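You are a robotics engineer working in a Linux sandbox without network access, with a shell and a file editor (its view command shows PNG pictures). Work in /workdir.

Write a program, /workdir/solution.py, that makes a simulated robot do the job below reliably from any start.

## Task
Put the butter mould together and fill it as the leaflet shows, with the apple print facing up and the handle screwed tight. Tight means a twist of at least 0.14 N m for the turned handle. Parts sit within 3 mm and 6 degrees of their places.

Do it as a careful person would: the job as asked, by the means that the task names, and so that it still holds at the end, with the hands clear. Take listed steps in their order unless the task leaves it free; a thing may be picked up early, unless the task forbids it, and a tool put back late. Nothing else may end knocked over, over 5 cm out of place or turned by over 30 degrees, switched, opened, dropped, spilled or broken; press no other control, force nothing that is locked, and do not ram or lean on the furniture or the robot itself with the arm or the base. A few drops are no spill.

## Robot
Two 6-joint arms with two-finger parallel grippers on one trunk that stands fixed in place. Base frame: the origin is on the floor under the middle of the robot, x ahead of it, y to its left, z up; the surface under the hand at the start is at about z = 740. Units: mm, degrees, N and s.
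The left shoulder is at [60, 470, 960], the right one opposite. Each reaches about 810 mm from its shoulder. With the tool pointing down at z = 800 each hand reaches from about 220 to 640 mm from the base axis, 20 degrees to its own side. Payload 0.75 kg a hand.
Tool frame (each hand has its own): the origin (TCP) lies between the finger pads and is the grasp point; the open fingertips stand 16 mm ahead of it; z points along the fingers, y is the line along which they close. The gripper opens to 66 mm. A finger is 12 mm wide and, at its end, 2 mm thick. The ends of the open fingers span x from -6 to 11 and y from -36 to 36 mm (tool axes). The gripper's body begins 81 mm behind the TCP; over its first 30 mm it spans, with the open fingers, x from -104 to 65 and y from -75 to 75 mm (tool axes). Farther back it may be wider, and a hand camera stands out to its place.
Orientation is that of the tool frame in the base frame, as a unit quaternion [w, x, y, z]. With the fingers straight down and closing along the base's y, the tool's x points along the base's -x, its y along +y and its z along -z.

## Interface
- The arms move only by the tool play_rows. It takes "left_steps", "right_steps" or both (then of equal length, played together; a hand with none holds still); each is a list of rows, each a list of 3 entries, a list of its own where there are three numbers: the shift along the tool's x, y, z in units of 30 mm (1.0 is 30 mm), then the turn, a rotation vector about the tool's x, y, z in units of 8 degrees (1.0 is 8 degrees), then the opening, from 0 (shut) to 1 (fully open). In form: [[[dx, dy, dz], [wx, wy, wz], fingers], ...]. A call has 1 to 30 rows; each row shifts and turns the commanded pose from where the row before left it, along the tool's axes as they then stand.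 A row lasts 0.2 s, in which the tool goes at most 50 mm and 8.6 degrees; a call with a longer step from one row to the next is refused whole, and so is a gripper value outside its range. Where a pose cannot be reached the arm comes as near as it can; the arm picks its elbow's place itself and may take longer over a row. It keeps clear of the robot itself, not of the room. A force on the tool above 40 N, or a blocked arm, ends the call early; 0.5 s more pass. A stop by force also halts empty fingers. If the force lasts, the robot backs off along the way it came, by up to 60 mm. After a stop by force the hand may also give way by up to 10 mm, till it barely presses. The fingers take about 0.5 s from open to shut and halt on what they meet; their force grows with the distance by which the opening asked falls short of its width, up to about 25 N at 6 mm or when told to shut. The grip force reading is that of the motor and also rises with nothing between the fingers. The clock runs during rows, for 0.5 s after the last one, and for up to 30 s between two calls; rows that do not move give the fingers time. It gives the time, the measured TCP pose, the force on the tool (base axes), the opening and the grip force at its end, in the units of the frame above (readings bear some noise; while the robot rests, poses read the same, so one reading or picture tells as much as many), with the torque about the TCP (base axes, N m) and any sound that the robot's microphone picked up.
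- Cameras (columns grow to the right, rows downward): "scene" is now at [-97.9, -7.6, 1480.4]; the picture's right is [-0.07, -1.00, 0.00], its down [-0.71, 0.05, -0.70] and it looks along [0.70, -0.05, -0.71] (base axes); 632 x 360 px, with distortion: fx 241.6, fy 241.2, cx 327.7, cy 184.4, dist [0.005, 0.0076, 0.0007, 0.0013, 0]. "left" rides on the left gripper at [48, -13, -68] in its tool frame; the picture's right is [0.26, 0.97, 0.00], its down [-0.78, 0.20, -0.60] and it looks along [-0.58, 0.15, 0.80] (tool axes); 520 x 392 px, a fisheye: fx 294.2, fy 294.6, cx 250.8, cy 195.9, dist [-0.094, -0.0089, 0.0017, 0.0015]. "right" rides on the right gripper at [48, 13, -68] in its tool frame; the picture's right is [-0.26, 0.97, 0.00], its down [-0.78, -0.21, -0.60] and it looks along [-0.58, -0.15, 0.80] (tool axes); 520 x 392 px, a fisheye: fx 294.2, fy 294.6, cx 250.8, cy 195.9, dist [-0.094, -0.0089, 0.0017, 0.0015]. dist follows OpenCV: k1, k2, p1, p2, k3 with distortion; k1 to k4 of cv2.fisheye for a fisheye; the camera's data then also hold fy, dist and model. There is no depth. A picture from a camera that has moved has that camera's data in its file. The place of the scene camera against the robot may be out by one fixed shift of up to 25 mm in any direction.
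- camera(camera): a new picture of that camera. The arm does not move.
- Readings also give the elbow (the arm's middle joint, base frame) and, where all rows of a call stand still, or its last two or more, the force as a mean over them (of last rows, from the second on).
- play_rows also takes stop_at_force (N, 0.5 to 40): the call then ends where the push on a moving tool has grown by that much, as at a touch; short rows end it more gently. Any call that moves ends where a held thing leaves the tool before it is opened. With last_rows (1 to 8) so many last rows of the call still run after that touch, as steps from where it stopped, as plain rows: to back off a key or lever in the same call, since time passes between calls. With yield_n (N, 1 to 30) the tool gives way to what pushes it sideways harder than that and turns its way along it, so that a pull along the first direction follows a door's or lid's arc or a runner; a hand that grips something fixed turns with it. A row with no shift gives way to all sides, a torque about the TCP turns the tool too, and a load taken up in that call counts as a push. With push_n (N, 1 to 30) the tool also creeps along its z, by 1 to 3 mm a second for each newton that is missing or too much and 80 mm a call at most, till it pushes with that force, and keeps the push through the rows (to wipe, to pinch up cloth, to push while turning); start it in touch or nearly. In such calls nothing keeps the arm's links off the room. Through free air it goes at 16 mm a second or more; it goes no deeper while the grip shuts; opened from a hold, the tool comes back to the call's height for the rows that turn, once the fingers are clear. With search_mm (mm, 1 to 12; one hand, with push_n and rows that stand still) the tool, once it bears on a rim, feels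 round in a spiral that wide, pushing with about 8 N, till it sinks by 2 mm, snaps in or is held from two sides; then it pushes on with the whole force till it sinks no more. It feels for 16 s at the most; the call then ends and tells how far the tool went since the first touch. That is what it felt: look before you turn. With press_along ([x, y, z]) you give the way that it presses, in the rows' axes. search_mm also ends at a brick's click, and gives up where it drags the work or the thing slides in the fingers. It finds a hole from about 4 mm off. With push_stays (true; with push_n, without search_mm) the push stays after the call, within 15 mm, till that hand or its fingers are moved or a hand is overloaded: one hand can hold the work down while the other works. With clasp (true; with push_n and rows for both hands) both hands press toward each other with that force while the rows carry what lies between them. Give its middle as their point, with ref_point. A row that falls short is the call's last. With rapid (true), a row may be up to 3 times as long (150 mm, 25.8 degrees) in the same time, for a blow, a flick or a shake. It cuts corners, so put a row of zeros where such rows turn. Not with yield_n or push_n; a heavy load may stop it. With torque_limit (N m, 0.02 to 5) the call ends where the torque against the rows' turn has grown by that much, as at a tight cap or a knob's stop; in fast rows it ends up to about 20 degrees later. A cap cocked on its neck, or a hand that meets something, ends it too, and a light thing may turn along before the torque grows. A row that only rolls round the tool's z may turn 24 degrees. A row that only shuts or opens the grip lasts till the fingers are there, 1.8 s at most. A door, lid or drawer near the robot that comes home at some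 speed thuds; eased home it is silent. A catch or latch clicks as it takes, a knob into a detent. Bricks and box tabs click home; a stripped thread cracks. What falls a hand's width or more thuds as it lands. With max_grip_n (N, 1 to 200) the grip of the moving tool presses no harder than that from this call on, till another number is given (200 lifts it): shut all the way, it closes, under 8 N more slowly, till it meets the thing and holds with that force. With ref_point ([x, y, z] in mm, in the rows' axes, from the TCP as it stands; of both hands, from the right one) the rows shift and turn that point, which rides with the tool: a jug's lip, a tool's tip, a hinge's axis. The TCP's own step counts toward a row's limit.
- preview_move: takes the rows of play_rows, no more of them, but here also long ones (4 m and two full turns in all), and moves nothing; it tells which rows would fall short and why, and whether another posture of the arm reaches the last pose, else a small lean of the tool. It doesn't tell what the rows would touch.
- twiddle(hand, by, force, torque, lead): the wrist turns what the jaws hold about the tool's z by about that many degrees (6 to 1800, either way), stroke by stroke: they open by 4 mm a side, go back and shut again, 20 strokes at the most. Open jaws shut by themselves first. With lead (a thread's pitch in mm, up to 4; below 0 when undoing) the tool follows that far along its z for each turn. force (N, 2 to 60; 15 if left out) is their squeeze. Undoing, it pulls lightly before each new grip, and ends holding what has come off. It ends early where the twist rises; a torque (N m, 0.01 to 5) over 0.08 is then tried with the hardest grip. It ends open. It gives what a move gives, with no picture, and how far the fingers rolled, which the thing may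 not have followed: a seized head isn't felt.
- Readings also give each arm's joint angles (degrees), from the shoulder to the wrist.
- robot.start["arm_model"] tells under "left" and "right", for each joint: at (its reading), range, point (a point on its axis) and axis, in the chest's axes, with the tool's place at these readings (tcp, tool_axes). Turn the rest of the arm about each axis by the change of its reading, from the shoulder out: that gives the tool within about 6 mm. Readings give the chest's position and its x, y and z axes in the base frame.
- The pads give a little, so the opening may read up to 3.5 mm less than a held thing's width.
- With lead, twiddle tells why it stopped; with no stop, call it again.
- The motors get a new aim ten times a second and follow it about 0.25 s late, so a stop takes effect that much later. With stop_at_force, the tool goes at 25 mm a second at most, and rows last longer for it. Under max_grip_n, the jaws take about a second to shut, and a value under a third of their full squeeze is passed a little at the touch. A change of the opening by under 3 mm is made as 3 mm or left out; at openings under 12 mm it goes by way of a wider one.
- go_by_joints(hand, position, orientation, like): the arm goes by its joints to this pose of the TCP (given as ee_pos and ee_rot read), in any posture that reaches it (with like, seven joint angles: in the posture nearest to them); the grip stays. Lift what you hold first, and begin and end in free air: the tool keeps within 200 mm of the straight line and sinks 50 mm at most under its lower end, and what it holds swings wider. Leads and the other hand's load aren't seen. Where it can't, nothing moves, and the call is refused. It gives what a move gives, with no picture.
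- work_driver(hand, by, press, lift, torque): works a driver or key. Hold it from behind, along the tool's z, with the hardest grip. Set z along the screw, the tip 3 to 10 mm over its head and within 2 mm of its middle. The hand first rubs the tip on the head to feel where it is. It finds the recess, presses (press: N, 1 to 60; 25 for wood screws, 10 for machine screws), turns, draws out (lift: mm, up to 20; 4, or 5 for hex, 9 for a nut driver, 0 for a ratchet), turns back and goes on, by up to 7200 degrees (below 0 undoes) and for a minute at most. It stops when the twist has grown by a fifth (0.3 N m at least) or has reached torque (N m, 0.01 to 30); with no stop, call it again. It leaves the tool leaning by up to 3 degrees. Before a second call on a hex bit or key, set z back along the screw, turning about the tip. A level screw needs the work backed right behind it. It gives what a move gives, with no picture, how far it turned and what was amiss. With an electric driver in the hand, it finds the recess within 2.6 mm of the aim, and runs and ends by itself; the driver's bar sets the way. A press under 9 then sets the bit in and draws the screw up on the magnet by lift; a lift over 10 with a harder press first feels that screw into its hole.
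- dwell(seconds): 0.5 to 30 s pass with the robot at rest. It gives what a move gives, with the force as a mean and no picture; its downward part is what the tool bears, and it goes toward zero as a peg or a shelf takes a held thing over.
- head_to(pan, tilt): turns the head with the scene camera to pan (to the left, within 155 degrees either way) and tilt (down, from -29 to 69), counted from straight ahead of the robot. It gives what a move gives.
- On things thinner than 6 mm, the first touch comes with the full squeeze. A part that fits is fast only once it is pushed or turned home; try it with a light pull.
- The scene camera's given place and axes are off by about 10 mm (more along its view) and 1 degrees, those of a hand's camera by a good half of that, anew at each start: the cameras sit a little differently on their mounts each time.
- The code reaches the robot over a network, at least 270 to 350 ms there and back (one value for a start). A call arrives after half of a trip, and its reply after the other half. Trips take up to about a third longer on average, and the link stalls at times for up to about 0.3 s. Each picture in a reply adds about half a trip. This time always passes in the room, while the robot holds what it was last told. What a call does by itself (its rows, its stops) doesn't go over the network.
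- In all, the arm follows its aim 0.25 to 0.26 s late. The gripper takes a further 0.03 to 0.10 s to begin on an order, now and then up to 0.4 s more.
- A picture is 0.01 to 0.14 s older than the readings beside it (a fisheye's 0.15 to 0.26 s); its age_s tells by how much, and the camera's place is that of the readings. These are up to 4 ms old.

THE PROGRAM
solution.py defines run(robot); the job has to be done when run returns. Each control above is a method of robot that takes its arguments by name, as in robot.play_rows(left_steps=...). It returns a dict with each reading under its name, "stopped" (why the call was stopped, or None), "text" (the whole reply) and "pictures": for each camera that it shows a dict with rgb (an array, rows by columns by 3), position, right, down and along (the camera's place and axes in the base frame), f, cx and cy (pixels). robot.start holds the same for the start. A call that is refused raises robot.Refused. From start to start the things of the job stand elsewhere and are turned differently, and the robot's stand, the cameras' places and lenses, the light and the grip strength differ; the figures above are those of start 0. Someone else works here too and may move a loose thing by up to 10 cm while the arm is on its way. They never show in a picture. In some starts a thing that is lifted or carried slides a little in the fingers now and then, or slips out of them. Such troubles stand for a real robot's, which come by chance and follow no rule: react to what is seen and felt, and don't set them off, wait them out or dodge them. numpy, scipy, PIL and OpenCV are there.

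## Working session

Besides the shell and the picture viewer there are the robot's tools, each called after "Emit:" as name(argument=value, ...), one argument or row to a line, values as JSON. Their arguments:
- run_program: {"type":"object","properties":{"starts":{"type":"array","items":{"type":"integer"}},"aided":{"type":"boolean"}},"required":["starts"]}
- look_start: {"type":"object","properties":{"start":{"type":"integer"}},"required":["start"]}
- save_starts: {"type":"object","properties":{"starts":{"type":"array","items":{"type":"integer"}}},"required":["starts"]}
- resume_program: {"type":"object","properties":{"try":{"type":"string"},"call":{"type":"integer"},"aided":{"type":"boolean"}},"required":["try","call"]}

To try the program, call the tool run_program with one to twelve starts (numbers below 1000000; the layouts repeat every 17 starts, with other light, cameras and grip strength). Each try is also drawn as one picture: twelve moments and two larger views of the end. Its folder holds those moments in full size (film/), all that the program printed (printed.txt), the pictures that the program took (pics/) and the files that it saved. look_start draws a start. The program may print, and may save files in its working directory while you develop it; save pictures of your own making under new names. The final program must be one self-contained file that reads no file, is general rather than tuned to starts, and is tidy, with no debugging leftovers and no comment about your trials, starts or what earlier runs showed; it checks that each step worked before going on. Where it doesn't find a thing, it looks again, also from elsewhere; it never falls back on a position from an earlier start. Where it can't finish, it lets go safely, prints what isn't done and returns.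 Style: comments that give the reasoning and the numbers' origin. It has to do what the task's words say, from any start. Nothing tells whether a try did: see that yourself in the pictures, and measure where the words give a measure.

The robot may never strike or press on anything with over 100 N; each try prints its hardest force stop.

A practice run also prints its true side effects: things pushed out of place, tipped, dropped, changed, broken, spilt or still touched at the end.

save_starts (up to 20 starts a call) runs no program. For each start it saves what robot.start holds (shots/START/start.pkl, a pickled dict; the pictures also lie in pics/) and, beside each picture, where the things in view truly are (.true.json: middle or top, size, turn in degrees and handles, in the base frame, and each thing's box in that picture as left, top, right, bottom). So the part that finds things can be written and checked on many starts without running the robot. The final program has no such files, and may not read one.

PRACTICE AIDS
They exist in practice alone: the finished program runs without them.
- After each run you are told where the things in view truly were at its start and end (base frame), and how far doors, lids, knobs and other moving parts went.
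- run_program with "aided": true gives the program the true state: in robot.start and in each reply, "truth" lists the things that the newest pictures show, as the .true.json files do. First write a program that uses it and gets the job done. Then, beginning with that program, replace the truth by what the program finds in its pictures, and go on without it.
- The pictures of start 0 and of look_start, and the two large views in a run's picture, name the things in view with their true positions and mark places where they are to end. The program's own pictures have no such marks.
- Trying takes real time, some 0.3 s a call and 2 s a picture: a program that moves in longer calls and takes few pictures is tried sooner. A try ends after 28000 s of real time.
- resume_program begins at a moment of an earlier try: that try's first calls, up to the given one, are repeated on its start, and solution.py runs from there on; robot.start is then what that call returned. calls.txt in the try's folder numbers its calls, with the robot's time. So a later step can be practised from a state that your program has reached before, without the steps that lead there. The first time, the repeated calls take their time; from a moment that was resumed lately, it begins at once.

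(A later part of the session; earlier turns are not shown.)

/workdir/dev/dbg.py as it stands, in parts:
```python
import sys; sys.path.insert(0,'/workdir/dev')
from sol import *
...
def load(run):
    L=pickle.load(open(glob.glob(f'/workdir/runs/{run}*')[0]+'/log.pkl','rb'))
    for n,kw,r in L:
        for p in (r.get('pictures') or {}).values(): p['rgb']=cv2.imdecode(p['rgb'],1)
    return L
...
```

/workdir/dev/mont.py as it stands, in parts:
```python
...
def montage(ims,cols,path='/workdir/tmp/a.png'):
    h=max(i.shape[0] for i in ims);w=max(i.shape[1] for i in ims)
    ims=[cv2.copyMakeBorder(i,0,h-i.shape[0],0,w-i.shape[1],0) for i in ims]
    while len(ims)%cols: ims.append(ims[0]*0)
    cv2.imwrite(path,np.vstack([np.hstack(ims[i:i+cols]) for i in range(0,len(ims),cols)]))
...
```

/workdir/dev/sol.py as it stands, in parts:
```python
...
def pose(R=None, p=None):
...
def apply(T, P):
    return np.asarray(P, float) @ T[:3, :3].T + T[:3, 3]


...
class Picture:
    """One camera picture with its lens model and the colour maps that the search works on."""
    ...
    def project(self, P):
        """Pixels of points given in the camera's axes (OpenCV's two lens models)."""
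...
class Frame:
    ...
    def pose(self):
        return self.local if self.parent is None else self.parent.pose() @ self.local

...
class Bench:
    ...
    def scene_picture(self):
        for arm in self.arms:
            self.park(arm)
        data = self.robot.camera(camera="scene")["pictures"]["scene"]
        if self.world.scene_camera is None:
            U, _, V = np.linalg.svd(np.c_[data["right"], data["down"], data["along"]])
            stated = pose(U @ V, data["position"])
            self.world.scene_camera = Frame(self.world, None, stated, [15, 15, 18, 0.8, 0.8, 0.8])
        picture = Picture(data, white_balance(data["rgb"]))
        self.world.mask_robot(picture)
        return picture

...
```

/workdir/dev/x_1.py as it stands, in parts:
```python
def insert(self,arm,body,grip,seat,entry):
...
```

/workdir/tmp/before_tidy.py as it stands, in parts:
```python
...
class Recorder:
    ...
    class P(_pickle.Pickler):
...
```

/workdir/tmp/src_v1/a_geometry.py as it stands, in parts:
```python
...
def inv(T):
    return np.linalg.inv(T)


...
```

```bash
cd /workdir; cut -c1-160 runs/064_start209/notes.txt | head -60; cat src/e_find.py; cd dev; cat > /tmp/z.py <<'EOF'
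import sys;sys.path.insert(0,'/workdir/dev')
from dbg import *
ims=[]
for f in sorted(glob.glob('/workdir/runs/064_start209/pics/*_left.png')):
    d=json.load(open(f[:-3]+'json'));d['rgb']=cv2.imread(f)[...,::-1];p=Picture(d,np.ones(3))
    C=inv(pose(np.c_[d['right'],d['down'],d['along']],d['position']));P=apply(C,[[656,431,750]])
    u=p.project(P)[0]
    if P[0,2]>0 and 0<u[0]<520 and 0<u[1]<392:
        im=cv2.getRectSubPix(cv2.imread(f),(150,110),tuple(map(float,u)));im=cv2.resize(cv2.rotate(im,cv2.ROTATE_180),None,fx=2,fy=2,interpolation=cv2.INTER_CUBIC)
        cv2.putText(im,f.split('/')[-1][:3]+' %d'%norm(P),(5,20),0,.6,(0,255,255),2);ims.append(im)
montage(ims,5)
EOF
python /tmp/z.py
```

```text
[11] find ['base'] 0.73 [450.2 58.1 757.0]
[60] find ['long rack', 'side', 'side'] 0.8 [574.8 340.9 749.4]
[60] find ['short rack', 'end', 'end'] 0.85 [580.7 -123.9 749.3]
[60] find ['butter'] 0.93 [453.4 -195.0 767.5]
[60] find ['print'] None None
[60] find ['press'] 0.71 [318.9 375.9 755.5]
[60] find ['clamp'] 0.88 [598.9 -248.9 758.7]
[60] find ['clamp'] 0.87 [736.0 -352.2 758.7]
[60] find ['handle'] 0.91 [469.0 -333.4 756.7]
[60] find ['slate'] 0.86 [465.0 -149.3 743.5]
[91] find ['print'] None None
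[122] find ['print'] None None
[124] memory 272
# ------------------------------------------------------------ finding things

CELL = 4.0
GRID = np.stack(np.meshgrid(np.arange(160, 860, CELL), np.arange(-640, 640, CELL), indexing="ij"), -1)
ON_TABLE = np.array([1.0, 1.0, 0.02, 0.02, 0.02, 1.0])  # scales an uncertainty for a thing that stands level

LYING = shift(z=16.7) @ turn(y=-90) @ shift(z=-21)  # the handle on its side
COUNTS = {"base": 1, "side": 2, "end": 2, "butter": 1, "print": 1, "press": 1, "clamp": 2, "handle": 1}
RACK_SLOTS = {"side": ("long rack", [turn(z=a) @ shift(y=-28.2, z=8) for a in (0, 180)]),
              "end": ("short rack", [turn(z=a) @ shift(x=-26.3, z=8) for a in (90, 270)])}
# How far a part may be off its place in what holds it.
PLAY = {"long rack": [3, 0.6, 0.1, 0.5, 0.05, 0.4], "short rack": [0.5, 2, 0.1, 0.05, 0.5, 0.7], "base": [0.4] * 6}
# The leans at which a board comes to rest: against either rail of a rack's slot, or outward in the base's.
LEANS = {"long rack": (0, 13, -13), "short rack": (0, 13, -13), "base": (0, 9)}


def guises(kind, count):
    """The ways in which up to so many parts of a kind may be met, as groups: lists of (kind, pose in the group)."""
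    groups = [[(kind, LYING)]] if kind == "handle" else []
    if kind in RACK_SLOTS:
        name, slots = RACK_SLOTS[kind]
        groups += [[(name, np.eye(4))] + [(kind, T) for T in slots[:n]] for n in range(count, 0, -1)]
    return groups + [[(kind, np.eye(4))]]


def stances(body):
    """The ways in which a part may be stood on the table: upright; a tumbled one, on its way there, on any face."""
    turns = [turn(x, y) for x, y in ((90, 0), (-90, 0), (0, 90), (0, -90), (180, 0)) if body.tumbled()]
    centred = shift(*-body.shape.middle * [1, 1, 0])
    others = [shift(z=-apply(R, body.shape.points)[:, 2].min()) @ R @ centred for R in turns]
    return [np.eye(4)] + ([LYING] if body.kind == "handle" else others)


def cells(P):
    """The grid cells under points, as an index."""
    i = np.clip(np.round((P[..., :2] - GRID[0, 0]) / CELL).astype(int), 0, np.array(GRID.shape[:2]) - 1)
    return i[..., 0], i[..., 1]


def votes(world, pictures, colour, height):
    """For each grid cell at a height: how many pictures show the colour there, and how many show table."""
    points, yes, no = np.dstack([GRID, np.full(GRID.shape[:2], TABLE + height)]), 0.0, 0.0
    for picture in pictures:
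        P = apply(inv(world.camera_of(picture).pose()), points)
        uv = picture.project(P)
        clear = picture.clear(uv) & (P[..., 2] > 0.4 * norm(P, axis=-1))
        yes = yes + clear * picture.sample(picture.maps[colour], uv)
        no = no + clear * picture.sample(picture.maps["table"], uv)
    return yes, no


def proposals(world, pictures, members, allowed, count):
    """Level poses at which a block of the group's size is filled with its colour and has table all round."""
    solids = [(SHAPES[kind], T) for kind, T in (members[1:] if "rack" in members[0][0] else members[:1])]
    corners = np.vstack([apply(T, (s.boxes if len(s.boxes) else s.blocks).reshape(-1, 3)) for s, T in solids])
    centre = (corners.min(0) + corners.max(0)) / 2 * [1, 1, 0]
    size = corners.max(0) - centre
    # The block looks the same from several sides; the group may not.
    lopsided, square = np.abs(sum(T[:2, 3] for _, T in members)).max() > 10, abs(size[0] - size[1]) < 5
    spins = range(0, 360, 45) if members[0][1] is LYING else (0, 180) if lopsided else (0, 90) if square else (0,)
    # Seen from the robot, a low cut shows where the block begins and a high one where it ends.
    low, high = {"clamp": (0.6, 0.9), "handle": (0.35, 0.7)}.get(members[0][0], (0.25, 0.92))
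    cuts = [votes(world, pictures, solids[-1][0].colour, share * size[2]) for share in (low, high)]
    yes, no = np.minimum(cuts[0][0], cuts[1][0]), np.maximum(cuts[0][1], cuts[1][1])
    filled, empty = world.top * yes / (yes + 3 * no + 0.2), no / (no + 0.2)
    reach = int(np.hypot(*size[:2]) / CELL) + 5
    window = np.dstack(np.meshgrid(*[np.arange(-reach, reach + 1) * CELL] * 2, indexing="ij"))
    yaws, score = np.arange(0, 180, 6.0), []
    for yaw in yaws:
        d = (np.abs(window @ turn(z=yaw)[:2, :2]) - size[:2]).max(-1)
        inside, ring = 1.0 * (d < 0), 1.0 * ((d > 3) & (d < 14))
        score.append(sum(cv2.filter2D(image, -1, kernel / kernel.sum(), borderType=cv2.BORDER_CONSTANT)
                         for image, kernel in ((filled, inside), (empty, ring))) - 1)
    score, found = np.where(allowed, score, -1), []
    for _ in range(count):
        i, a, b = np.unravel_index(score.argmax(), score.shape)
        if score[i, a, b] > 0.05:
            found.append([flat(*GRID[a, b], yaws[i] + spin) @ shift(*-centre) for spin in spins])
        alike = np.abs(wrap(2 * (yaws - yaws[i]))) < (50 if reach > 12 else 360)
        score[alike, max(a - 5, 0):a + 6, max(b - 5, 0):b + 6] = -1
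    return found


class Surroundings:
    """The known things round a place, as maps with cells of 1 mm, and the nearest pictures of it."""

    SIZE = 500

    def __init__(self, world, pictures, place):
        self.corner, self.heights = place[:2] - self.SIZE / 2, np.full((self.SIZE,) * 2, TABLE, np.float32)
        for body in world.bodies:
            for block in body.shape.blocks:
                P = apply(body.pose(), list(itertools.product(*block.T)))
                hull = cv2.convexHull(np.int32(P[:, :2] - self.corner)[:, ::-1].copy())
                top = cv2.fillConvexPoly(np.zeros_like(self.heights), hull, P[:, 2].max())
                self.heights = np.maximum(self.heights, top)
        nearest = sorted(pictures, key=lambda p: norm(world.camera_of(p).pose()[:3, 3] - place))[:4]
        self.views = [(p, T, world.unexplained(p), self.shadow(T[:3, 3]))
                      for p in nearest for T in [world.camera_of(p).pose()]]

    def shadow(self, eye):
        """The height under which each cell is hidden from an eye."""
        heights, (x, y) = self.heights.copy(), eye[:2] - self.corner
        for k in np.linspace(1.02, 2, 70):
            away = np.array([[k, 0, (1 - k) * y], [0, k, (1 - k) * x]])
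            cast = cv2.warpAffine(self.heights, away, heights.shape, flags=cv2.INTER_NEAREST)
            heights = np.maximum(heights, eye[2] + k * (cast - eye[2]))
        return heights

    def under(self, heights, P):
        i = np.clip(P[..., :2] - self.corner, 0, self.SIZE - 1).astype(int)
        return heights[i[..., 0], i[..., 1]]

    def resting(self, shape, R, places):
        """Where the middle of a shape comes to rest when it is let down over each place, turned by each R."""
        P = np.float32(shape.skin[shape.distance(shape.skin) > -2.5] - shape.middle) @ np.float32(R).transpose(0, 2, 1)
        return np.c_[places[:, :2], (self.under(self.heights, P[..., :2] + places[:, None, :2]) - P[..., 2]).max(1) + 2]

    def resemblance(self, shape, R, middles, blur):
        """A quick measure of how well a shape fits the pictures at each of many poses."""
        length = np.cumsum(norm(shape.along, axis=1) * shape.convex)
        i = np.searchsorted(length, np.linspace(1, length[-1], 72))
        offset, along, face_a, face_b = (np.float32(v[i]) @ np.float32(R).transpose(0, 2, 1) for v in
                                         (shape.points - shape.middle, unit(shape.along), shape.face_a, shape.face_b))
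        P, score = offset + np.float32(middles)[:, None], 0.0
        for picture, camera, unexplained, shadow in self.views:
            view = P - np.float32(camera[:3, 3])
            sees_a, sees_b = (view * face_a).sum(-1) < 0, (view * face_b).sum(-1) < 0
            uv, ahead, inside = (picture.project(Q @ np.float32(camera[:3, :3]))
                                 for Q in (view, view + along, view - 0.3 * offset))
            normal = unit((ahead - uv)[..., ::-1] * [1, -1])
            outward = np.sign((normal * (uv - inside)).sum(-1)) * (sees_a != sees_b)
            colour, shade = (picture.steepness(name, blur, uv, normal) for name in (shape.colour, "shade"))
            edges = np.clip(-colour * outward, -0.3, 0.8) + 0.6 * shape.inner * 2 * np.tanh(2 * np.abs(shade))
            fill = (picture.sample(picture.maps[shape.colour], inside) - 0.85) * picture.clear(inside)
            visible = (sees_a | sees_b) & (P[..., 2] > self.under(shadow, P) - 3)
            score = score + ((edges * picture.sample(unexplained, uv) + fill * picture.clear(uv) / 2) * visible).mean(1)
        return score / len(self.views)


def tumbles(world, pictures, kind, T):
    """Poses in which a part that fell from about T may lie, on or against the known things.

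    Many random poses are let tip until they rest; the likeliest are then varied, each by itself.
    """
    def varied(R, sigma):
        return Rotation.from_rotvec(random.normal(size=(len(R), 3)) * sigma, degrees=True).as_matrix() @ R

    shape, random, start, found = SHAPES[kind], world.random, apply(T, SHAPES[kind].middle), []
    around = Surroundings(world, pictures, start)
    # Poses to draw from, with their scatter in shift and turn: as the part fell, rolled over, in line with the mould.
    draws = [(T, 20, [5, 5, 20]), (T, 20, [5, 5, 20]), (T, 40, [5, 5, 25]), (T, 30, 100), (T, 30, 100), (T, 55, 100)]
    draws += [(b.pose(), [12, 1.5, 0], [40, 40, 2])
              for b in world.bodies if b.kind == "base" and norm(b.middle() - start) < 200]
    for U, scatter, spin in draws:
        R = U[:3, :3] @ varied(np.tile(np.eye(3), (4000, 1, 1)), spin)
        middles = around.resting(shape, R, apply(U, shape.middle + random.normal(size=(len(R), 3)) * scatter))
        for sigma in np.geomspace(25, 2, 14):
            other = varied(R, [sigma, sigma, 0])
            there = around.resting(shape, other, middles)
            lower = there[:, 2] < middles[:, 2]
            R[lower], middles[lower] = other[lower], there[lower]
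        best = np.argsort(-around.resemblance(shape, R, middles, 4))[:20]
        found.append((R[best], middles[best]))
    R, middles = map(np.concatenate, zip(*found))
    for size in np.geomspace(5, 0.7, 12):
        sigma = size * (np.arange(24 * len(R)) % 24 > 0)[:, None]  # the first of each 24 stays as it is
        R = varied(R.repeat(24, 0), sigma)
        middles = around.resting(shape, R, middles.repeat(24, 0) + random.normal(size=(len(R), 3)) * sigma)
        score = around.resemblance(shape, R, middles, 4 if size > 3 else 2 if size > 1.2 else 1)
        best = score.reshape(-1, 24).argmax(1) + np.arange(0, len(R), 24)
        R, middles, score = R[best], middles[best], score[best]
    for _ in range(5):
        k = score.argmax()
        note("tumble", kind, score[k], middles[k], unstep(pose(R[k]))[3:])
        poses = [pose(R[k], middles[k]) @ shift(*-shape.middle)]
        if kind == "handle":  # it is round, and its grips come from its +x: that is to point up, else at the robot
            poses[0] = poses[0] @ turn(z=heading(np.array([-0.2, 0, 1]) @ R[k]))
        if kind in ("print", "press", "butter"):  # these look the same either way up, but for the boards' marks
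            poses.append(poses[0] @ shift(z=shape.boxes[0, :, 2].sum()) @ turn(x=180))
        if score[k] > 0.05:
            yield sorted(poses, key=lambda U: -U[2, 2])[:1 if kind == "butter" else 2]
        score[(norm(middles - middles[k], axis=1) < 5) & (np.abs((R * R[k]).sum(1)).min(1) > 0.99)] = -1


def map_table(world, pictures):
    """Notes where the table is bare or bears known things. Beyond that, as at the leaflet that
    leans at the back, anything is taken to rise at 60 degrees."""
    bare = cv2.morphologyEx(np.uint8(votes(world, pictures, "table", 0)[1] > 0.7), cv2.MORPH_OPEN, np.ones((3, 3)))
    if world.top.all():
        _, labels, stats, _ = cv2.connectedComponentsWithStats(cv2.morphologyEx(bare, cv2.MORPH_OPEN, np.ones((9, 9))))
        largest = (labels == 1 + stats[1:, cv2.CC_STAT_AREA].argmax()).astype(np.uint8)
        world.top = cv2.fillConvexPoly(np.zeros_like(bare), cv2.convexHull(cv2.findNonZero(largest)), 1) > 0
    level = np.dstack([GRID, np.full(GRID.shape[:2], TABLE + 10)])
    known = np.any([b.shape.distance(apply(inv(b.pose()), level)) < 25 for b in world.bodies], 0)
    world.free |= world.top & ((bare > 0) | known)
    unknown = (~world.free & ~known & (GRID[..., 0] > 450)).astype(np.uint8)
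    world.relief = np.minimum(1.7 * CELL * cv2.distanceTransform(unknown, cv2.DIST_L2, 3), 200)


def marks_agree(world, pictures, body):
    """Whether a board shows the marks that it should. The print board has two holes, and an apple on its upper
    face; the pressing board has its screw there."""
    (_, _, bottom), (_, _, top) = body.shape.boxes[0]
    middle = [(x, y, z) for x in (-2, 0, 2) for y in (-2, 0, 2) for z in np.linspace(0, body.shape.high[2] - top, 8)]
    spots, verdicts = (middle, [(-38.8, 0, 0), (38.8, 0, 0)], [(x, y, 0) for x in (-38.8, 38.8) for y in (12, -12)]), []
    for picture in pictures:
        T = inv(world.camera_of(picture).pose()) @ body.pose()
        eye = inv(T)[:3, 3]
        face = T @ (shift(z=top) if eye[2] > 0 else shift(z=bottom) @ turn(x=180))
        uv = [picture.project(apply(face, P)) for P in spots]
        if picture.fisheye and picture.clear(np.vstack(uv)).all() and norm(eye) < min(480, 4 * abs(eye[2])):
            mark, holes, plain = (picture.sample(picture.maps["shade"], u[None])[0] for u in uv)
            # The marks differ from the plain wood by 0.9 and more, its grain by 0.3 at most. A shadow may lie
            # across the board, so each hole is judged by the wood beside it.
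            verdicts.append(((plain.reshape(2, 2).mean(1) - holes).min() > 0.55) == (body.kind == "print")
                            and (np.abs(mark - np.median(plain)).max() > 0.7) == (eye[2] > 0))
    return 2 * sum(verdicts) >= max(len(verdicts), body.tumbled())


def suppose_group(world, members, T):
    """Puts the members into the world, standing on the table at about T."""
    kind, local = members[0]
    first = Body(world, kind, None, T @ local, np.zeros(6))
    # The butter may lie on its slate, or half on it.
    sigma = [4, 4, 4, 4, 4, 5] if kind == "butter" else ON_TABLE * [4, 4, 1, 1, 1, 15 if kind == "handle" else 5]
    first.loosen(sigma if T[2, 3] == TABLE else [2] * 6, axes=T)
    return [first] + [Body(world, kind, first, local, PLAY[first.kind]) for kind, local in members[1:]]


def credit(world, pictures, bodies):
    """Fits supposed bodies to the pictures. Returns how well they fit (0 to 1)."""
    far = {p: norm(world.camera_of(p).pose()[:3, 3] - bodies[0].middle()) for p in pictures}
    fits, rack_fits, kind = [], [0.0], bodies[0].kind
    for picture in sorted(pictures, key=far.get):
        shares = [world.see(picture, body, 0.6) for body in bodies[::-1]]
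        fits += [(share, 1 / far[picture]) for share, body in zip(shares, bodies[::-1])
                 if share is not None and "rack" not in body.kind]
        rack_fits += [shares[-1] or 0.0]
        if len(fits) >= 6 or (len(fits) >= 3 and not any(share for share, _ in fits)):
            break
    P = np.vstack([apply(b.pose(), b.shape.skin) for b in bodies])
    others = [b for b in world.bodies if b not in bodies and b is not bodies[0].parent]
    if not fits or any(b.shape.distance(apply(inv(b.pose()), P)).min() < -1.5 for b in others):
        return 0.0
    shares, weights = np.array(fits).T
    score = (shares * weights).sum() / (weights.sum() + 0.25 * weights.mean())  # one picture alone proves less
    if kind in ("print", "press") and not marks_agree(world, pictures, bodies[0]):
        score *= 0.5
    return score * (0.5 if "rack" in kind and max(rack_fits) < 0.6 else 1)


def find(world, pictures, members, near=None, radius=150.0):
    """Adds the best-fitting instance of a group to the world and returns its bodies, or None."""
    allowed = world.top & (near is None or norm(GRID - near[:2], axis=-1) < radius)
    kind = members[0][0]
    for body in world.bodies:
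        if {kind, body.kind} != {"butter", "slate"}:
            level = np.dstack([GRID, np.full(GRID.shape[:2], min(body.middle()[2], TABLE + 30))])
            allowed &= body.shape.distance(apply(inv(body.pose()), level)) > 10
    before, best = world.save(), (0.55, None, None)
    may_tumble = kind in world.lost and members[0][1] is not LYING
    fallen = tumbles(world, pictures, kind, world.lost[kind]) if may_tumble else ()
    for poses in itertools.chain(proposals(world, pictures, members, allowed, 6), fallen):
        for T in poses:
            bodies = suppose_group(world, members, T)
            score = credit(world, pictures, bodies)
            if score > best[0]:
                best = score, bodies, world.save()
            world.restore(before)
        if best[0] > 0.8:
            break
    if best[1]:
        world.restore(best[2])
    note("find", [k for k, _ in members], best[1] and best[0], best[1] and best[1][0].middle())
    return best[1]


def find_in(world, pictures, kind, holder, local, lean=0):
    """Adds a part to the world if the pictures show it at a given place in a rack or in the mould."""
    before = world.save()
    body = Body(world, kind, holder, local, np.add(PLAY[holder.kind], [1, 1, 0.5, 1, 1, 1]))
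    body.set_lean(lean)
    score = credit(world, pictures, [body])
    note("find in", kind, holder.kind, score)
    if score < 0.65:
        world.restore(before)
    return score >= 0.65
```

View /workdir/tmp/a.png

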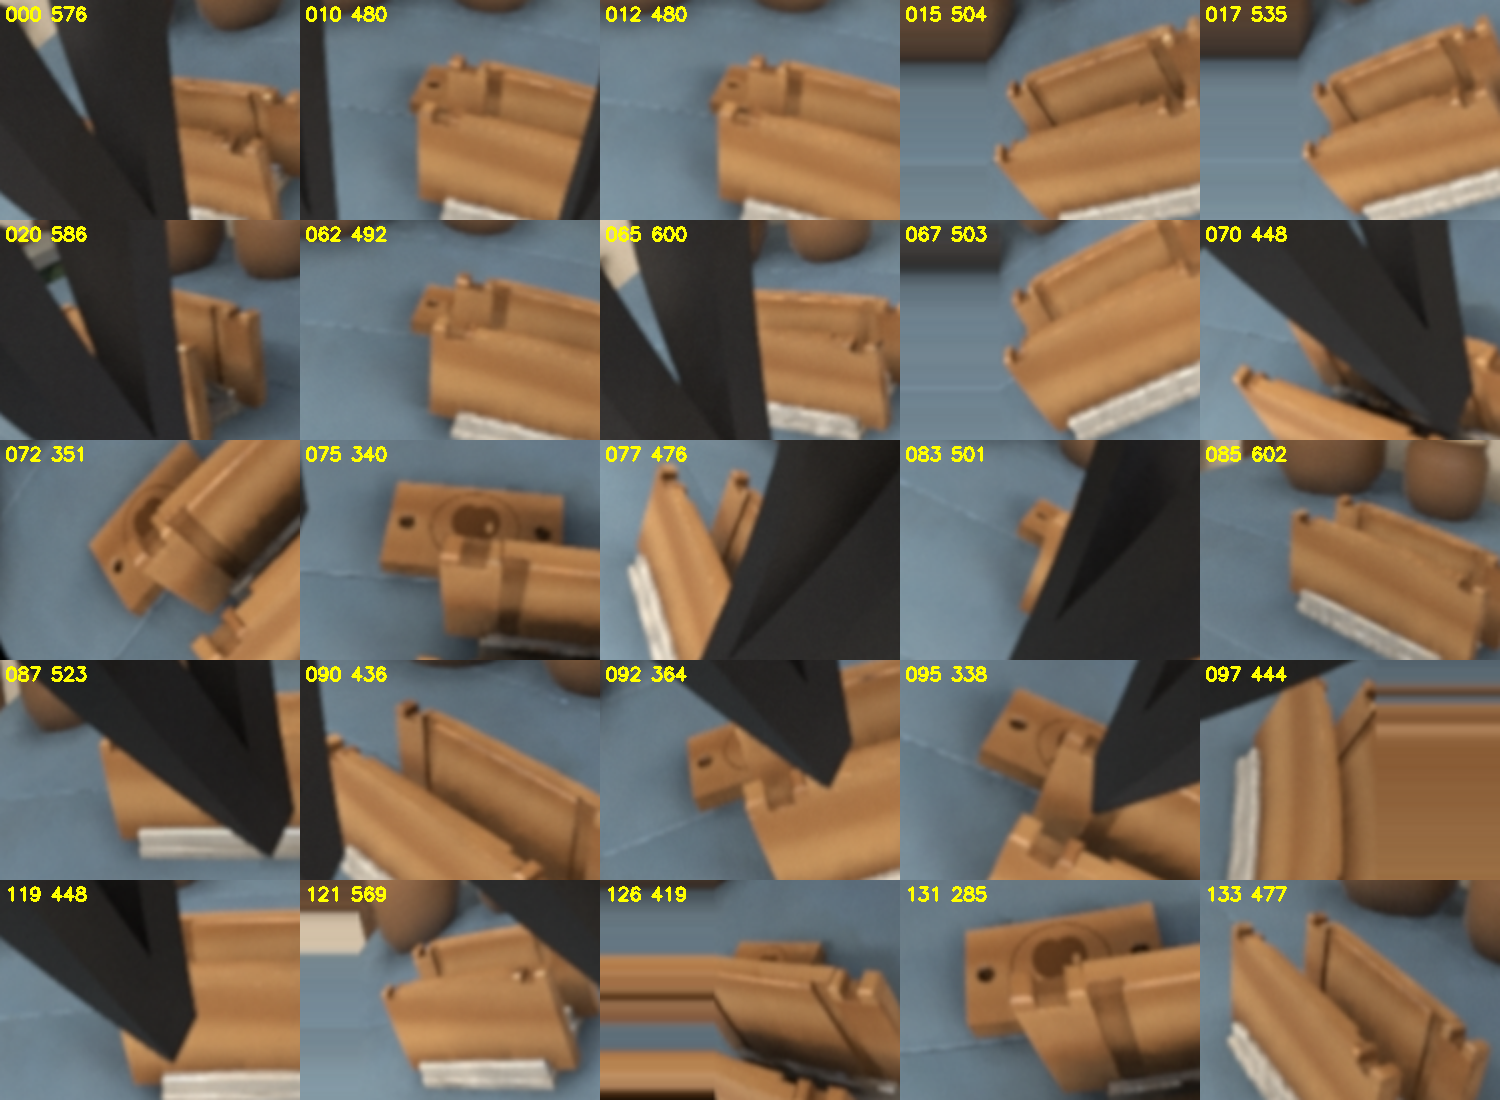

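```bash
cd /workdir; ls; ls runs/064_start209 | head -20; cat src/e_find.py
```

```text
__pycache__
ck60.pkl
ck80.pkl
dev
pics
runs
shots
solution.py
src
start0
tmp
calls.txt
film
film.png
log.pkl
notes.txt
pics
printed.txt
solution.py
# ------------------------------------------------------------ finding things

CELL = 4.0
GRID = np.stack(np.meshgrid(np.arange(160, 860, CELL), np.arange(-640, 640, CELL), indexing="ij"), -1)
ON_TABLE = np.array([1.0, 1.0, 0.02, 0.02, 0.02, 1.0])  # scales an uncertainty for a thing that stands level

LYING = shift(z=16.7) @ turn(y=-90) @ shift(z=-21)  # the handle on its side
COUNTS = {"base": 1, "side": 2, "end": 2, "butter": 1, "print": 1, "press": 1, "clamp": 2, "handle": 1}
RACK_SLOTS = {"side": ("long rack", [turn(z=a) @ shift(y=-28.2, z=8) for a in (0, 180)]),
              "end": ("short rack", [turn(z=a) @ shift(x=-26.3, z=8) for a in (90, 270)])}
# How far a part may be off its place in what holds it.
PLAY = {"long rack": [3, 0.6, 0.1, 0.5, 0.05, 0.4], "short rack": [0.5, 2, 0.1, 0.05, 0.5, 0.7], "base": [0.4] * 6}
# The leans at which a board comes to rest: against either rail of a rack's slot, or outward in the base's.
LEANS = {"long rack": (0, 13, -13), "short rack": (0, 13, -13), "base": (0, 9)}


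def guises(kind, count):
    """The ways in which up to so many parts of a kind may be met, as groups: lists of (kind, pose in the group)."""
    groups = [[(kind, LYING)]] if kind == "handle" else []
    if kind in RACK_SLOTS:
        name, slots = RACK_SLOTS[kind]
        groups += [[(name, np.eye(4))] + [(kind, T) for T in slots[:n]] for n in range(count, 0, -1)]
    return groups + [[(kind, np.eye(4))]]


def stances(body):
    """The ways in which a part may be stood on the table: upright; a tumbled one, on its way there, on any face."""
    turns = [turn(x, y) for x, y in ((90, 0), (-90, 0), (0, 90), (0, -90), (180, 0)) if body.tumbled()]
    centred = shift(*-body.shape.middle * [1, 1, 0])
    others = [shift(z=-apply(R, body.shape.points)[:, 2].min()) @ R @ centred for R in turns]
    return [np.eye(4)] + ([LYING] if body.kind == "handle" else others)


def cells(P):
    """The grid cells under points, as an index."""
    i = np.clip(np.round((P[..., :2] - GRID[0, 0]) / CELL).astype(int), 0, np.array(GRID.shape[:2]) - 1)
    return i[..., 0], i[..., 1]


def votes(world, pictures, colour, height):
    """For each grid cell at a height: how many pictures show the colour there, and how many show table."""
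    points, yes, no = np.dstack([GRID, np.full(GRID.shape[:2], TABLE + height)]), 0.0, 0.0
    for picture in pictures:
        P = apply(inv(world.camera_of(picture).pose()), points)
        uv = picture.project(P)
        clear = picture.clear(uv) & (P[..., 2] > 0.4 * norm(P, axis=-1))
        yes = yes + clear * picture.sample(picture.maps[colour], uv)
        no = no + clear * picture.sample(picture.maps["table"], uv)
    return yes, no


def proposals(world, pictures, members, allowed, count):
    """Level poses at which a block of the group's size is filled with its colour and has table all round."""
    solids = [(SHAPES[kind], T) for kind, T in (members[1:] if "rack" in members[0][0] else members[:1])]
    corners = np.vstack([apply(T, (s.boxes if len(s.boxes) else s.blocks).reshape(-1, 3)) for s, T in solids])
    centre = (corners.min(0) + corners.max(0)) / 2 * [1, 1, 0]
    size = corners.max(0) - centre
    # The block looks the same from several sides; the group may not.
    lopsided, square = np.abs(sum(T[:2, 3] for _, T in members)).max() > 10, abs(size[0] - size[1]) < 5
    spins = range(0, 360, 45) if members[0][1] is LYING else (0, 180) if lopsided else (0, 90) if square else (0,)
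    # Seen from the robot, a low cut shows where the block begins and a high one where it ends.
    low, high = {"clamp": (0.6, 0.9), "handle": (0.35, 0.7)}.get(members[0][0], (0.25, 0.92))
    cuts = [votes(world, pictures, solids[-1][0].colour, share * size[2]) for share in (low, high)]
    yes, no = np.minimum(cuts[0][0], cuts[1][0]), np.maximum(cuts[0][1], cuts[1][1])
    filled, empty = world.top * yes / (yes + 3 * no + 0.2), no / (no + 0.2)
    reach = int(np.hypot(*size[:2]) / CELL) + 5
    window = np.dstack(np.meshgrid(*[np.arange(-reach, reach + 1) * CELL] * 2, indexing="ij"))
    yaws, score = np.arange(0, 180, 6.0), []
    for yaw in yaws:
        d = (np.abs(window @ turn(z=yaw)[:2, :2]) - size[:2]).max(-1)
        inside, ring = 1.0 * (d < 0), 1.0 * ((d > 3) & (d < 14))
        score.append(sum(cv2.filter2D(image, -1, kernel / kernel.sum(), borderType=cv2.BORDER_CONSTANT)
                         for image, kernel in ((filled, inside), (empty, ring))) - 1)
    score, found = np.where(allowed, score, -1), []
    for _ in range(count):
        i, a, b = np.unravel_index(score.argmax(), score.shape)
        if score[i, a, b] > 0.05:
            found.append([flat(*GRID[a, b], yaws[i] + spin) @ shift(*-centre) for spin in spins])
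        alike = np.abs(wrap(2 * (yaws - yaws[i]))) < (50 if reach > 12 else 360)
        score[alike, max(a - 5, 0):a + 6, max(b - 5, 0):b + 6] = -1
    return found


class Surroundings:
    """The known things round a place, as maps with cells of 1 mm, and the nearest pictures of it."""

    SIZE = 500

    def __init__(self, world, pictures, place):
        self.corner, self.heights = place[:2] - self.SIZE / 2, np.full((self.SIZE,) * 2, TABLE, np.float32)
        for body in world.bodies:
            for block in body.shape.blocks:
                P = apply(body.pose(), list(itertools.product(*block.T)))
                hull = cv2.convexHull(np.int32(P[:, :2] - self.corner)[:, ::-1].copy())
                top = cv2.fillConvexPoly(np.zeros_like(self.heights), hull, P[:, 2].max())
                self.heights = np.maximum(self.heights, top)
        nearest = sorted(pictures, key=lambda p: norm(world.camera_of(p).pose()[:3, 3] - place))[:4]
        self.views = [(p, T, world.unexplained(p), self.shadow(T[:3, 3]))
                      for p in nearest for T in [world.camera_of(p).pose()]]

    def shadow(self, eye):
        """The height under which each cell is hidden from an eye."""
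        heights, (x, y) = self.heights.copy(), eye[:2] - self.corner
        for k in np.linspace(1.02, 2, 70):
            away = np.array([[k, 0, (1 - k) * y], [0, k, (1 - k) * x]])
            cast = cv2.warpAffine(self.heights, away, heights.shape, flags=cv2.INTER_NEAREST)
            heights = np.maximum(heights, eye[2] + k * (cast - eye[2]))
        return heights

    def under(self, heights, P):
        i = np.clip(P[..., :2] - self.corner, 0, self.SIZE - 1).astype(int)
        return heights[i[..., 0], i[..., 1]]

    def resting(self, shape, R, places):
        """Where the middle of a shape comes to rest when it is let down over each place, turned by each R."""
        P = np.float32(shape.skin[shape.distance(shape.skin) > -2.5] - shape.middle) @ np.float32(R).transpose(0, 2, 1)
        return np.c_[places[:, :2], (self.under(self.heights, P[..., :2] + places[:, None, :2]) - P[..., 2]).max(1) + 2]

    def resemblance(self, shape, R, middles, blur):
        """A quick measure of how well a shape fits the pictures at each of many poses."""
        length = np.cumsum(norm(shape.along, axis=1) * shape.convex)
        i = np.searchsorted(length, np.linspace(1, length[-1], 72))
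        offset, along, face_a, face_b = (np.float32(v[i]) @ np.float32(R).transpose(0, 2, 1) for v in
                                         (shape.points - shape.middle, unit(shape.along), shape.face_a, shape.face_b))
        P, score = offset + np.float32(middles)[:, None], 0.0
        for picture, camera, unexplained, shadow in self.views:
            view = P - np.float32(camera[:3, 3])
            sees_a, sees_b = (view * face_a).sum(-1) < 0, (view * face_b).sum(-1) < 0
            uv, ahead, inside = (picture.project(Q @ np.float32(camera[:3, :3]))
                                 for Q in (view, view + along, view - 0.3 * offset))
            normal = unit((ahead - uv)[..., ::-1] * [1, -1])
            outward = np.sign((normal * (uv - inside)).sum(-1)) * (sees_a != sees_b)
            colour, shade = (picture.steepness(name, blur, uv, normal) for name in (shape.colour, "shade"))
            edges = np.clip(-colour * outward, -0.3, 0.8) + 0.6 * shape.inner * 2 * np.tanh(2 * np.abs(shade))
            fill = (picture.sample(picture.maps[shape.colour], inside) - 0.85) * picture.clear(inside)
            visible = (sees_a | sees_b) & (P[..., 2] > self.under(shadow, P) - 3)
            score = score + ((edges * picture.sample(unexplained, uv) + fill * picture.clear(uv) / 2) * visible).mean(1)
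        return score / len(self.views)


def tumbles(world, pictures, kind, T):
    """Poses in which a part that fell from about T may lie, on or against the known things.

    Many random poses are let tip until they rest; the likeliest are then varied, each by itself.
    """
    def varied(R, sigma):
        return Rotation.from_rotvec(random.normal(size=(len(R), 3)) * sigma, degrees=True).as_matrix() @ R

    shape, random, start, found = SHAPES[kind], world.random, apply(T, SHAPES[kind].middle), []
    around = Surroundings(world, pictures, start)
    # Poses to draw from, with their scatter in shift and turn: as the part fell, rolled over, in line with the mould.
    draws = [(T, 20, [5, 5, 20]), (T, 20, [5, 5, 20]), (T, 40, [5, 5, 25]), (T, 30, 100), (T, 30, 100), (T, 55, 100)]
    draws += [(b.pose(), [12, 1.5, 0], [40, 40, 2])
              for b in world.bodies if b.kind == "base" and norm(b.middle() - start) < 200]
    for U, scatter, spin in draws:
        R = U[:3, :3] @ varied(np.tile(np.eye(3), (4000, 1, 1)), spin)
        middles = around.resting(shape, R, apply(U, shape.middle + random.normal(size=(len(R), 3)) * scatter))
        for sigma in np.geomspace(25, 2, 14):
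            other = varied(R, [sigma, sigma, 0])
            there = around.resting(shape, other, middles)
            lower = there[:, 2] < middles[:, 2]
            R[lower], middles[lower] = other[lower], there[lower]
        best = np.argsort(-around.resemblance(shape, R, middles, 4))[:20]
        found.append((R[best], middles[best]))
    R, middles = map(np.concatenate, zip(*found))
    for size in np.geomspace(5, 0.7, 12):
        sigma = size * (np.arange(24 * len(R)) % 24 > 0)[:, None]  # the first of each 24 stays as it is
        R = varied(R.repeat(24, 0), sigma)
        middles = around.resting(shape, R, middles.repeat(24, 0) + random.normal(size=(len(R), 3)) * sigma)
        score = around.resemblance(shape, R, middles, 4 if size > 3 else 2 if size > 1.2 else 1)
        best = score.reshape(-1, 24).argmax(1) + np.arange(0, len(R), 24)
        R, middles, score = R[best], middles[best], score[best]
    for _ in range(5):
        k = score.argmax()
        note("tumble", kind, score[k], middles[k], unstep(pose(R[k]))[3:])
        poses = [pose(R[k], middles[k]) @ shift(*-shape.middle)]
        if kind == "handle":  # it is round, and its grips come from its +x: that is to point up, else at the robot
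            poses[0] = poses[0] @ turn(z=heading(np.array([-0.2, 0, 1]) @ R[k]))
        if kind in ("print", "press", "butter"):  # these look the same either way up, but for the boards' marks
            poses.append(poses[0] @ shift(z=shape.boxes[0, :, 2].sum()) @ turn(x=180))
        if score[k] > 0.05:
            yield sorted(poses, key=lambda U: -U[2, 2])[:1 if kind == "butter" else 2]
        score[(norm(middles - middles[k], axis=1) < 5) & (np.abs((R * R[k]).sum(1)).min(1) > 0.99)] = -1


def map_table(world, pictures):
    """Notes where the table is bare or bears known things. Beyond that, as at the leaflet that
    leans at the back, anything is taken to rise at 60 degrees."""
    bare = cv2.morphologyEx(np.uint8(votes(world, pictures, "table", 0)[1] > 0.7), cv2.MORPH_OPEN, np.ones((3, 3)))
    if world.top.all():
        _, labels, stats, _ = cv2.connectedComponentsWithStats(cv2.morphologyEx(bare, cv2.MORPH_OPEN, np.ones((9, 9))))
        largest = (labels == 1 + stats[1:, cv2.CC_STAT_AREA].argmax()).astype(np.uint8)
        world.top = cv2.fillConvexPoly(np.zeros_like(bare), cv2.convexHull(cv2.findNonZero(largest)), 1) > 0
    level = np.dstack([GRID, np.full(GRID.shape[:2], TABLE + 10)])
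    known = np.any([b.shape.distance(apply(inv(b.pose()), level)) < 25 for b in world.bodies], 0)
    world.free |= world.top & ((bare > 0) | known)
    unknown = (~world.free & ~known & (GRID[..., 0] > 450)).astype(np.uint8)
    world.relief = np.minimum(1.7 * CELL * cv2.distanceTransform(unknown, cv2.DIST_L2, 3), 200)


def marks_agree(world, pictures, body):
    """Whether a board shows the marks that it should. The print board has two holes, and an apple on its upper
    face; the pressing board has its screw there."""
    (_, _, bottom), (_, _, top) = body.shape.boxes[0]
    middle = [(x, y, z) for x in (-2, 0, 2) for y in (-2, 0, 2) for z in np.linspace(0, body.shape.high[2] - top, 8)]
    spots, verdicts = (middle, [(-38.8, 0, 0), (38.8, 0, 0)], [(x, y, 0) for x in (-38.8, 38.8) for y in (12, -12)]), []
    for picture in pictures:
        T = inv(world.camera_of(picture).pose()) @ body.pose()
        eye = inv(T)[:3, 3]
        face = T @ (shift(z=top) if eye[2] > 0 else shift(z=bottom) @ turn(x=180))
        uv = [picture.project(apply(face, P)) for P in spots]
        if picture.fisheye and picture.clear(np.vstack(uv)).all() and norm(eye) < min(480, 4 * abs(eye[2])):
            mark, holes, plain = (picture.sample(picture.maps["shade"], u[None])[0] for u in uv)
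            # The marks differ from the plain wood by 0.9 and more, its grain by 0.3 at most. A shadow may lie
            # across the board, so each hole is judged by the wood beside it.
            verdicts.append(((plain.reshape(2, 2).mean(1) - holes).min() > 0.55) == (body.kind == "print")
                            and (np.abs(mark - np.median(plain)).max() > 0.7) == (eye[2] > 0))
    return 2 * sum(verdicts) >= max(len(verdicts), body.tumbled())


def suppose_group(world, members, T):
    """Puts the members into the world, standing on the table at about T."""
    kind, local = members[0]
    first = Body(world, kind, None, T @ local, np.zeros(6))
    # The butter may lie on its slate, or half on it.
    sigma = [4, 4, 4, 4, 4, 5] if kind == "butter" else ON_TABLE * [4, 4, 1, 1, 1, 15 if kind == "handle" else 5]
    first.loosen(sigma if T[2, 3] == TABLE else [2] * 6, axes=T)
    return [first] + [Body(world, kind, first, local, PLAY[first.kind]) for kind, local in members[1:]]


def credit(world, pictures, bodies):
    """Fits supposed bodies to the pictures. Returns how well they fit (0 to 1)."""
    far = {p: norm(world.camera_of(p).pose()[:3, 3] - bodies[0].middle()) for p in pictures}
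    fits, rack_fits, kind = [], [0.0], bodies[0].kind
    for picture in sorted(pictures, key=far.get):
        shares = [world.see(picture, body, 0.6) for body in bodies[::-1]]
        fits += [(share, 1 / far[picture]) for share, body in zip(shares, bodies[::-1])
                 if share is not None and "rack" not in body.kind]
        rack_fits += [shares[-1] or 0.0]
        if len(fits) >= 6 or (len(fits) >= 3 and not any(share for share, _ in fits)):
            break
    P = np.vstack([apply(b.pose(), b.shape.skin) for b in bodies])
    others = [b for b in world.bodies if b not in bodies and b is not bodies[0].parent]
    if not fits or any(b.shape.distance(apply(inv(b.pose()), P)).min() < -1.5 for b in others):
        return 0.0
    shares, weights = np.array(fits).T
    score = (shares * weights).sum() / (weights.sum() + 0.25 * weights.mean())  # one picture alone proves less
    if kind in ("print", "press") and not marks_agree(world, pictures, bodies[0]):
        score *= 0.5
    return score * (0.5 if "rack" in kind and max(rack_fits) < 0.6 else 1)


def find(world, pictures, members, near=None, radius=150.0):
    """Adds the best-fitting instance of a group to the world and returns its bodies, or None."""
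    allowed = world.top & (near is None or norm(GRID - near[:2], axis=-1) < radius)
    kind = members[0][0]
    for body in world.bodies:
        if {kind, body.kind} != {"butter", "slate"}:
            level = np.dstack([GRID, np.full(GRID.shape[:2], min(body.middle()[2], TABLE + 30))])
            allowed &= body.shape.distance(apply(inv(body.pose()), level)) > 10
    before, best = world.save(), (0.55, None, None)
    may_tumble = kind in world.lost and members[0][1] is not LYING
    fallen = tumbles(world, pictures, kind, world.lost[kind]) if may_tumble else ()
    for poses in itertools.chain(proposals(world, pictures, members, allowed, 6), fallen):
        for T in poses:
            bodies = suppose_group(world, members, T)
            score = credit(world, pictures, bodies)
            if score > best[0]:
                best = score, bodies, world.save()
            world.restore(before)
        if best[0] > 0.8:
            break
    if best[1]:
        world.restore(best[2])
    note("find", [k for k, _ in members], best[1] and best[0], best[1] and best[1][0].middle())
    return best[1]


def find_in(world, pictures, kind, holder, local, lean=0):
    """Adds a part to the world if the pictures show it at a given place in a rack or in the mould."""
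    before = world.save()
    body = Body(world, kind, holder, local, np.add(PLAY[holder.kind], [1, 1, 0.5, 1, 1, 1]))
    body.set_lean(lean)
    score = credit(world, pictures, [body])
    note("find in", kind, holder.kind, score)
    if score < 0.65:
        world.restore(before)
    return score >= 0.65
```

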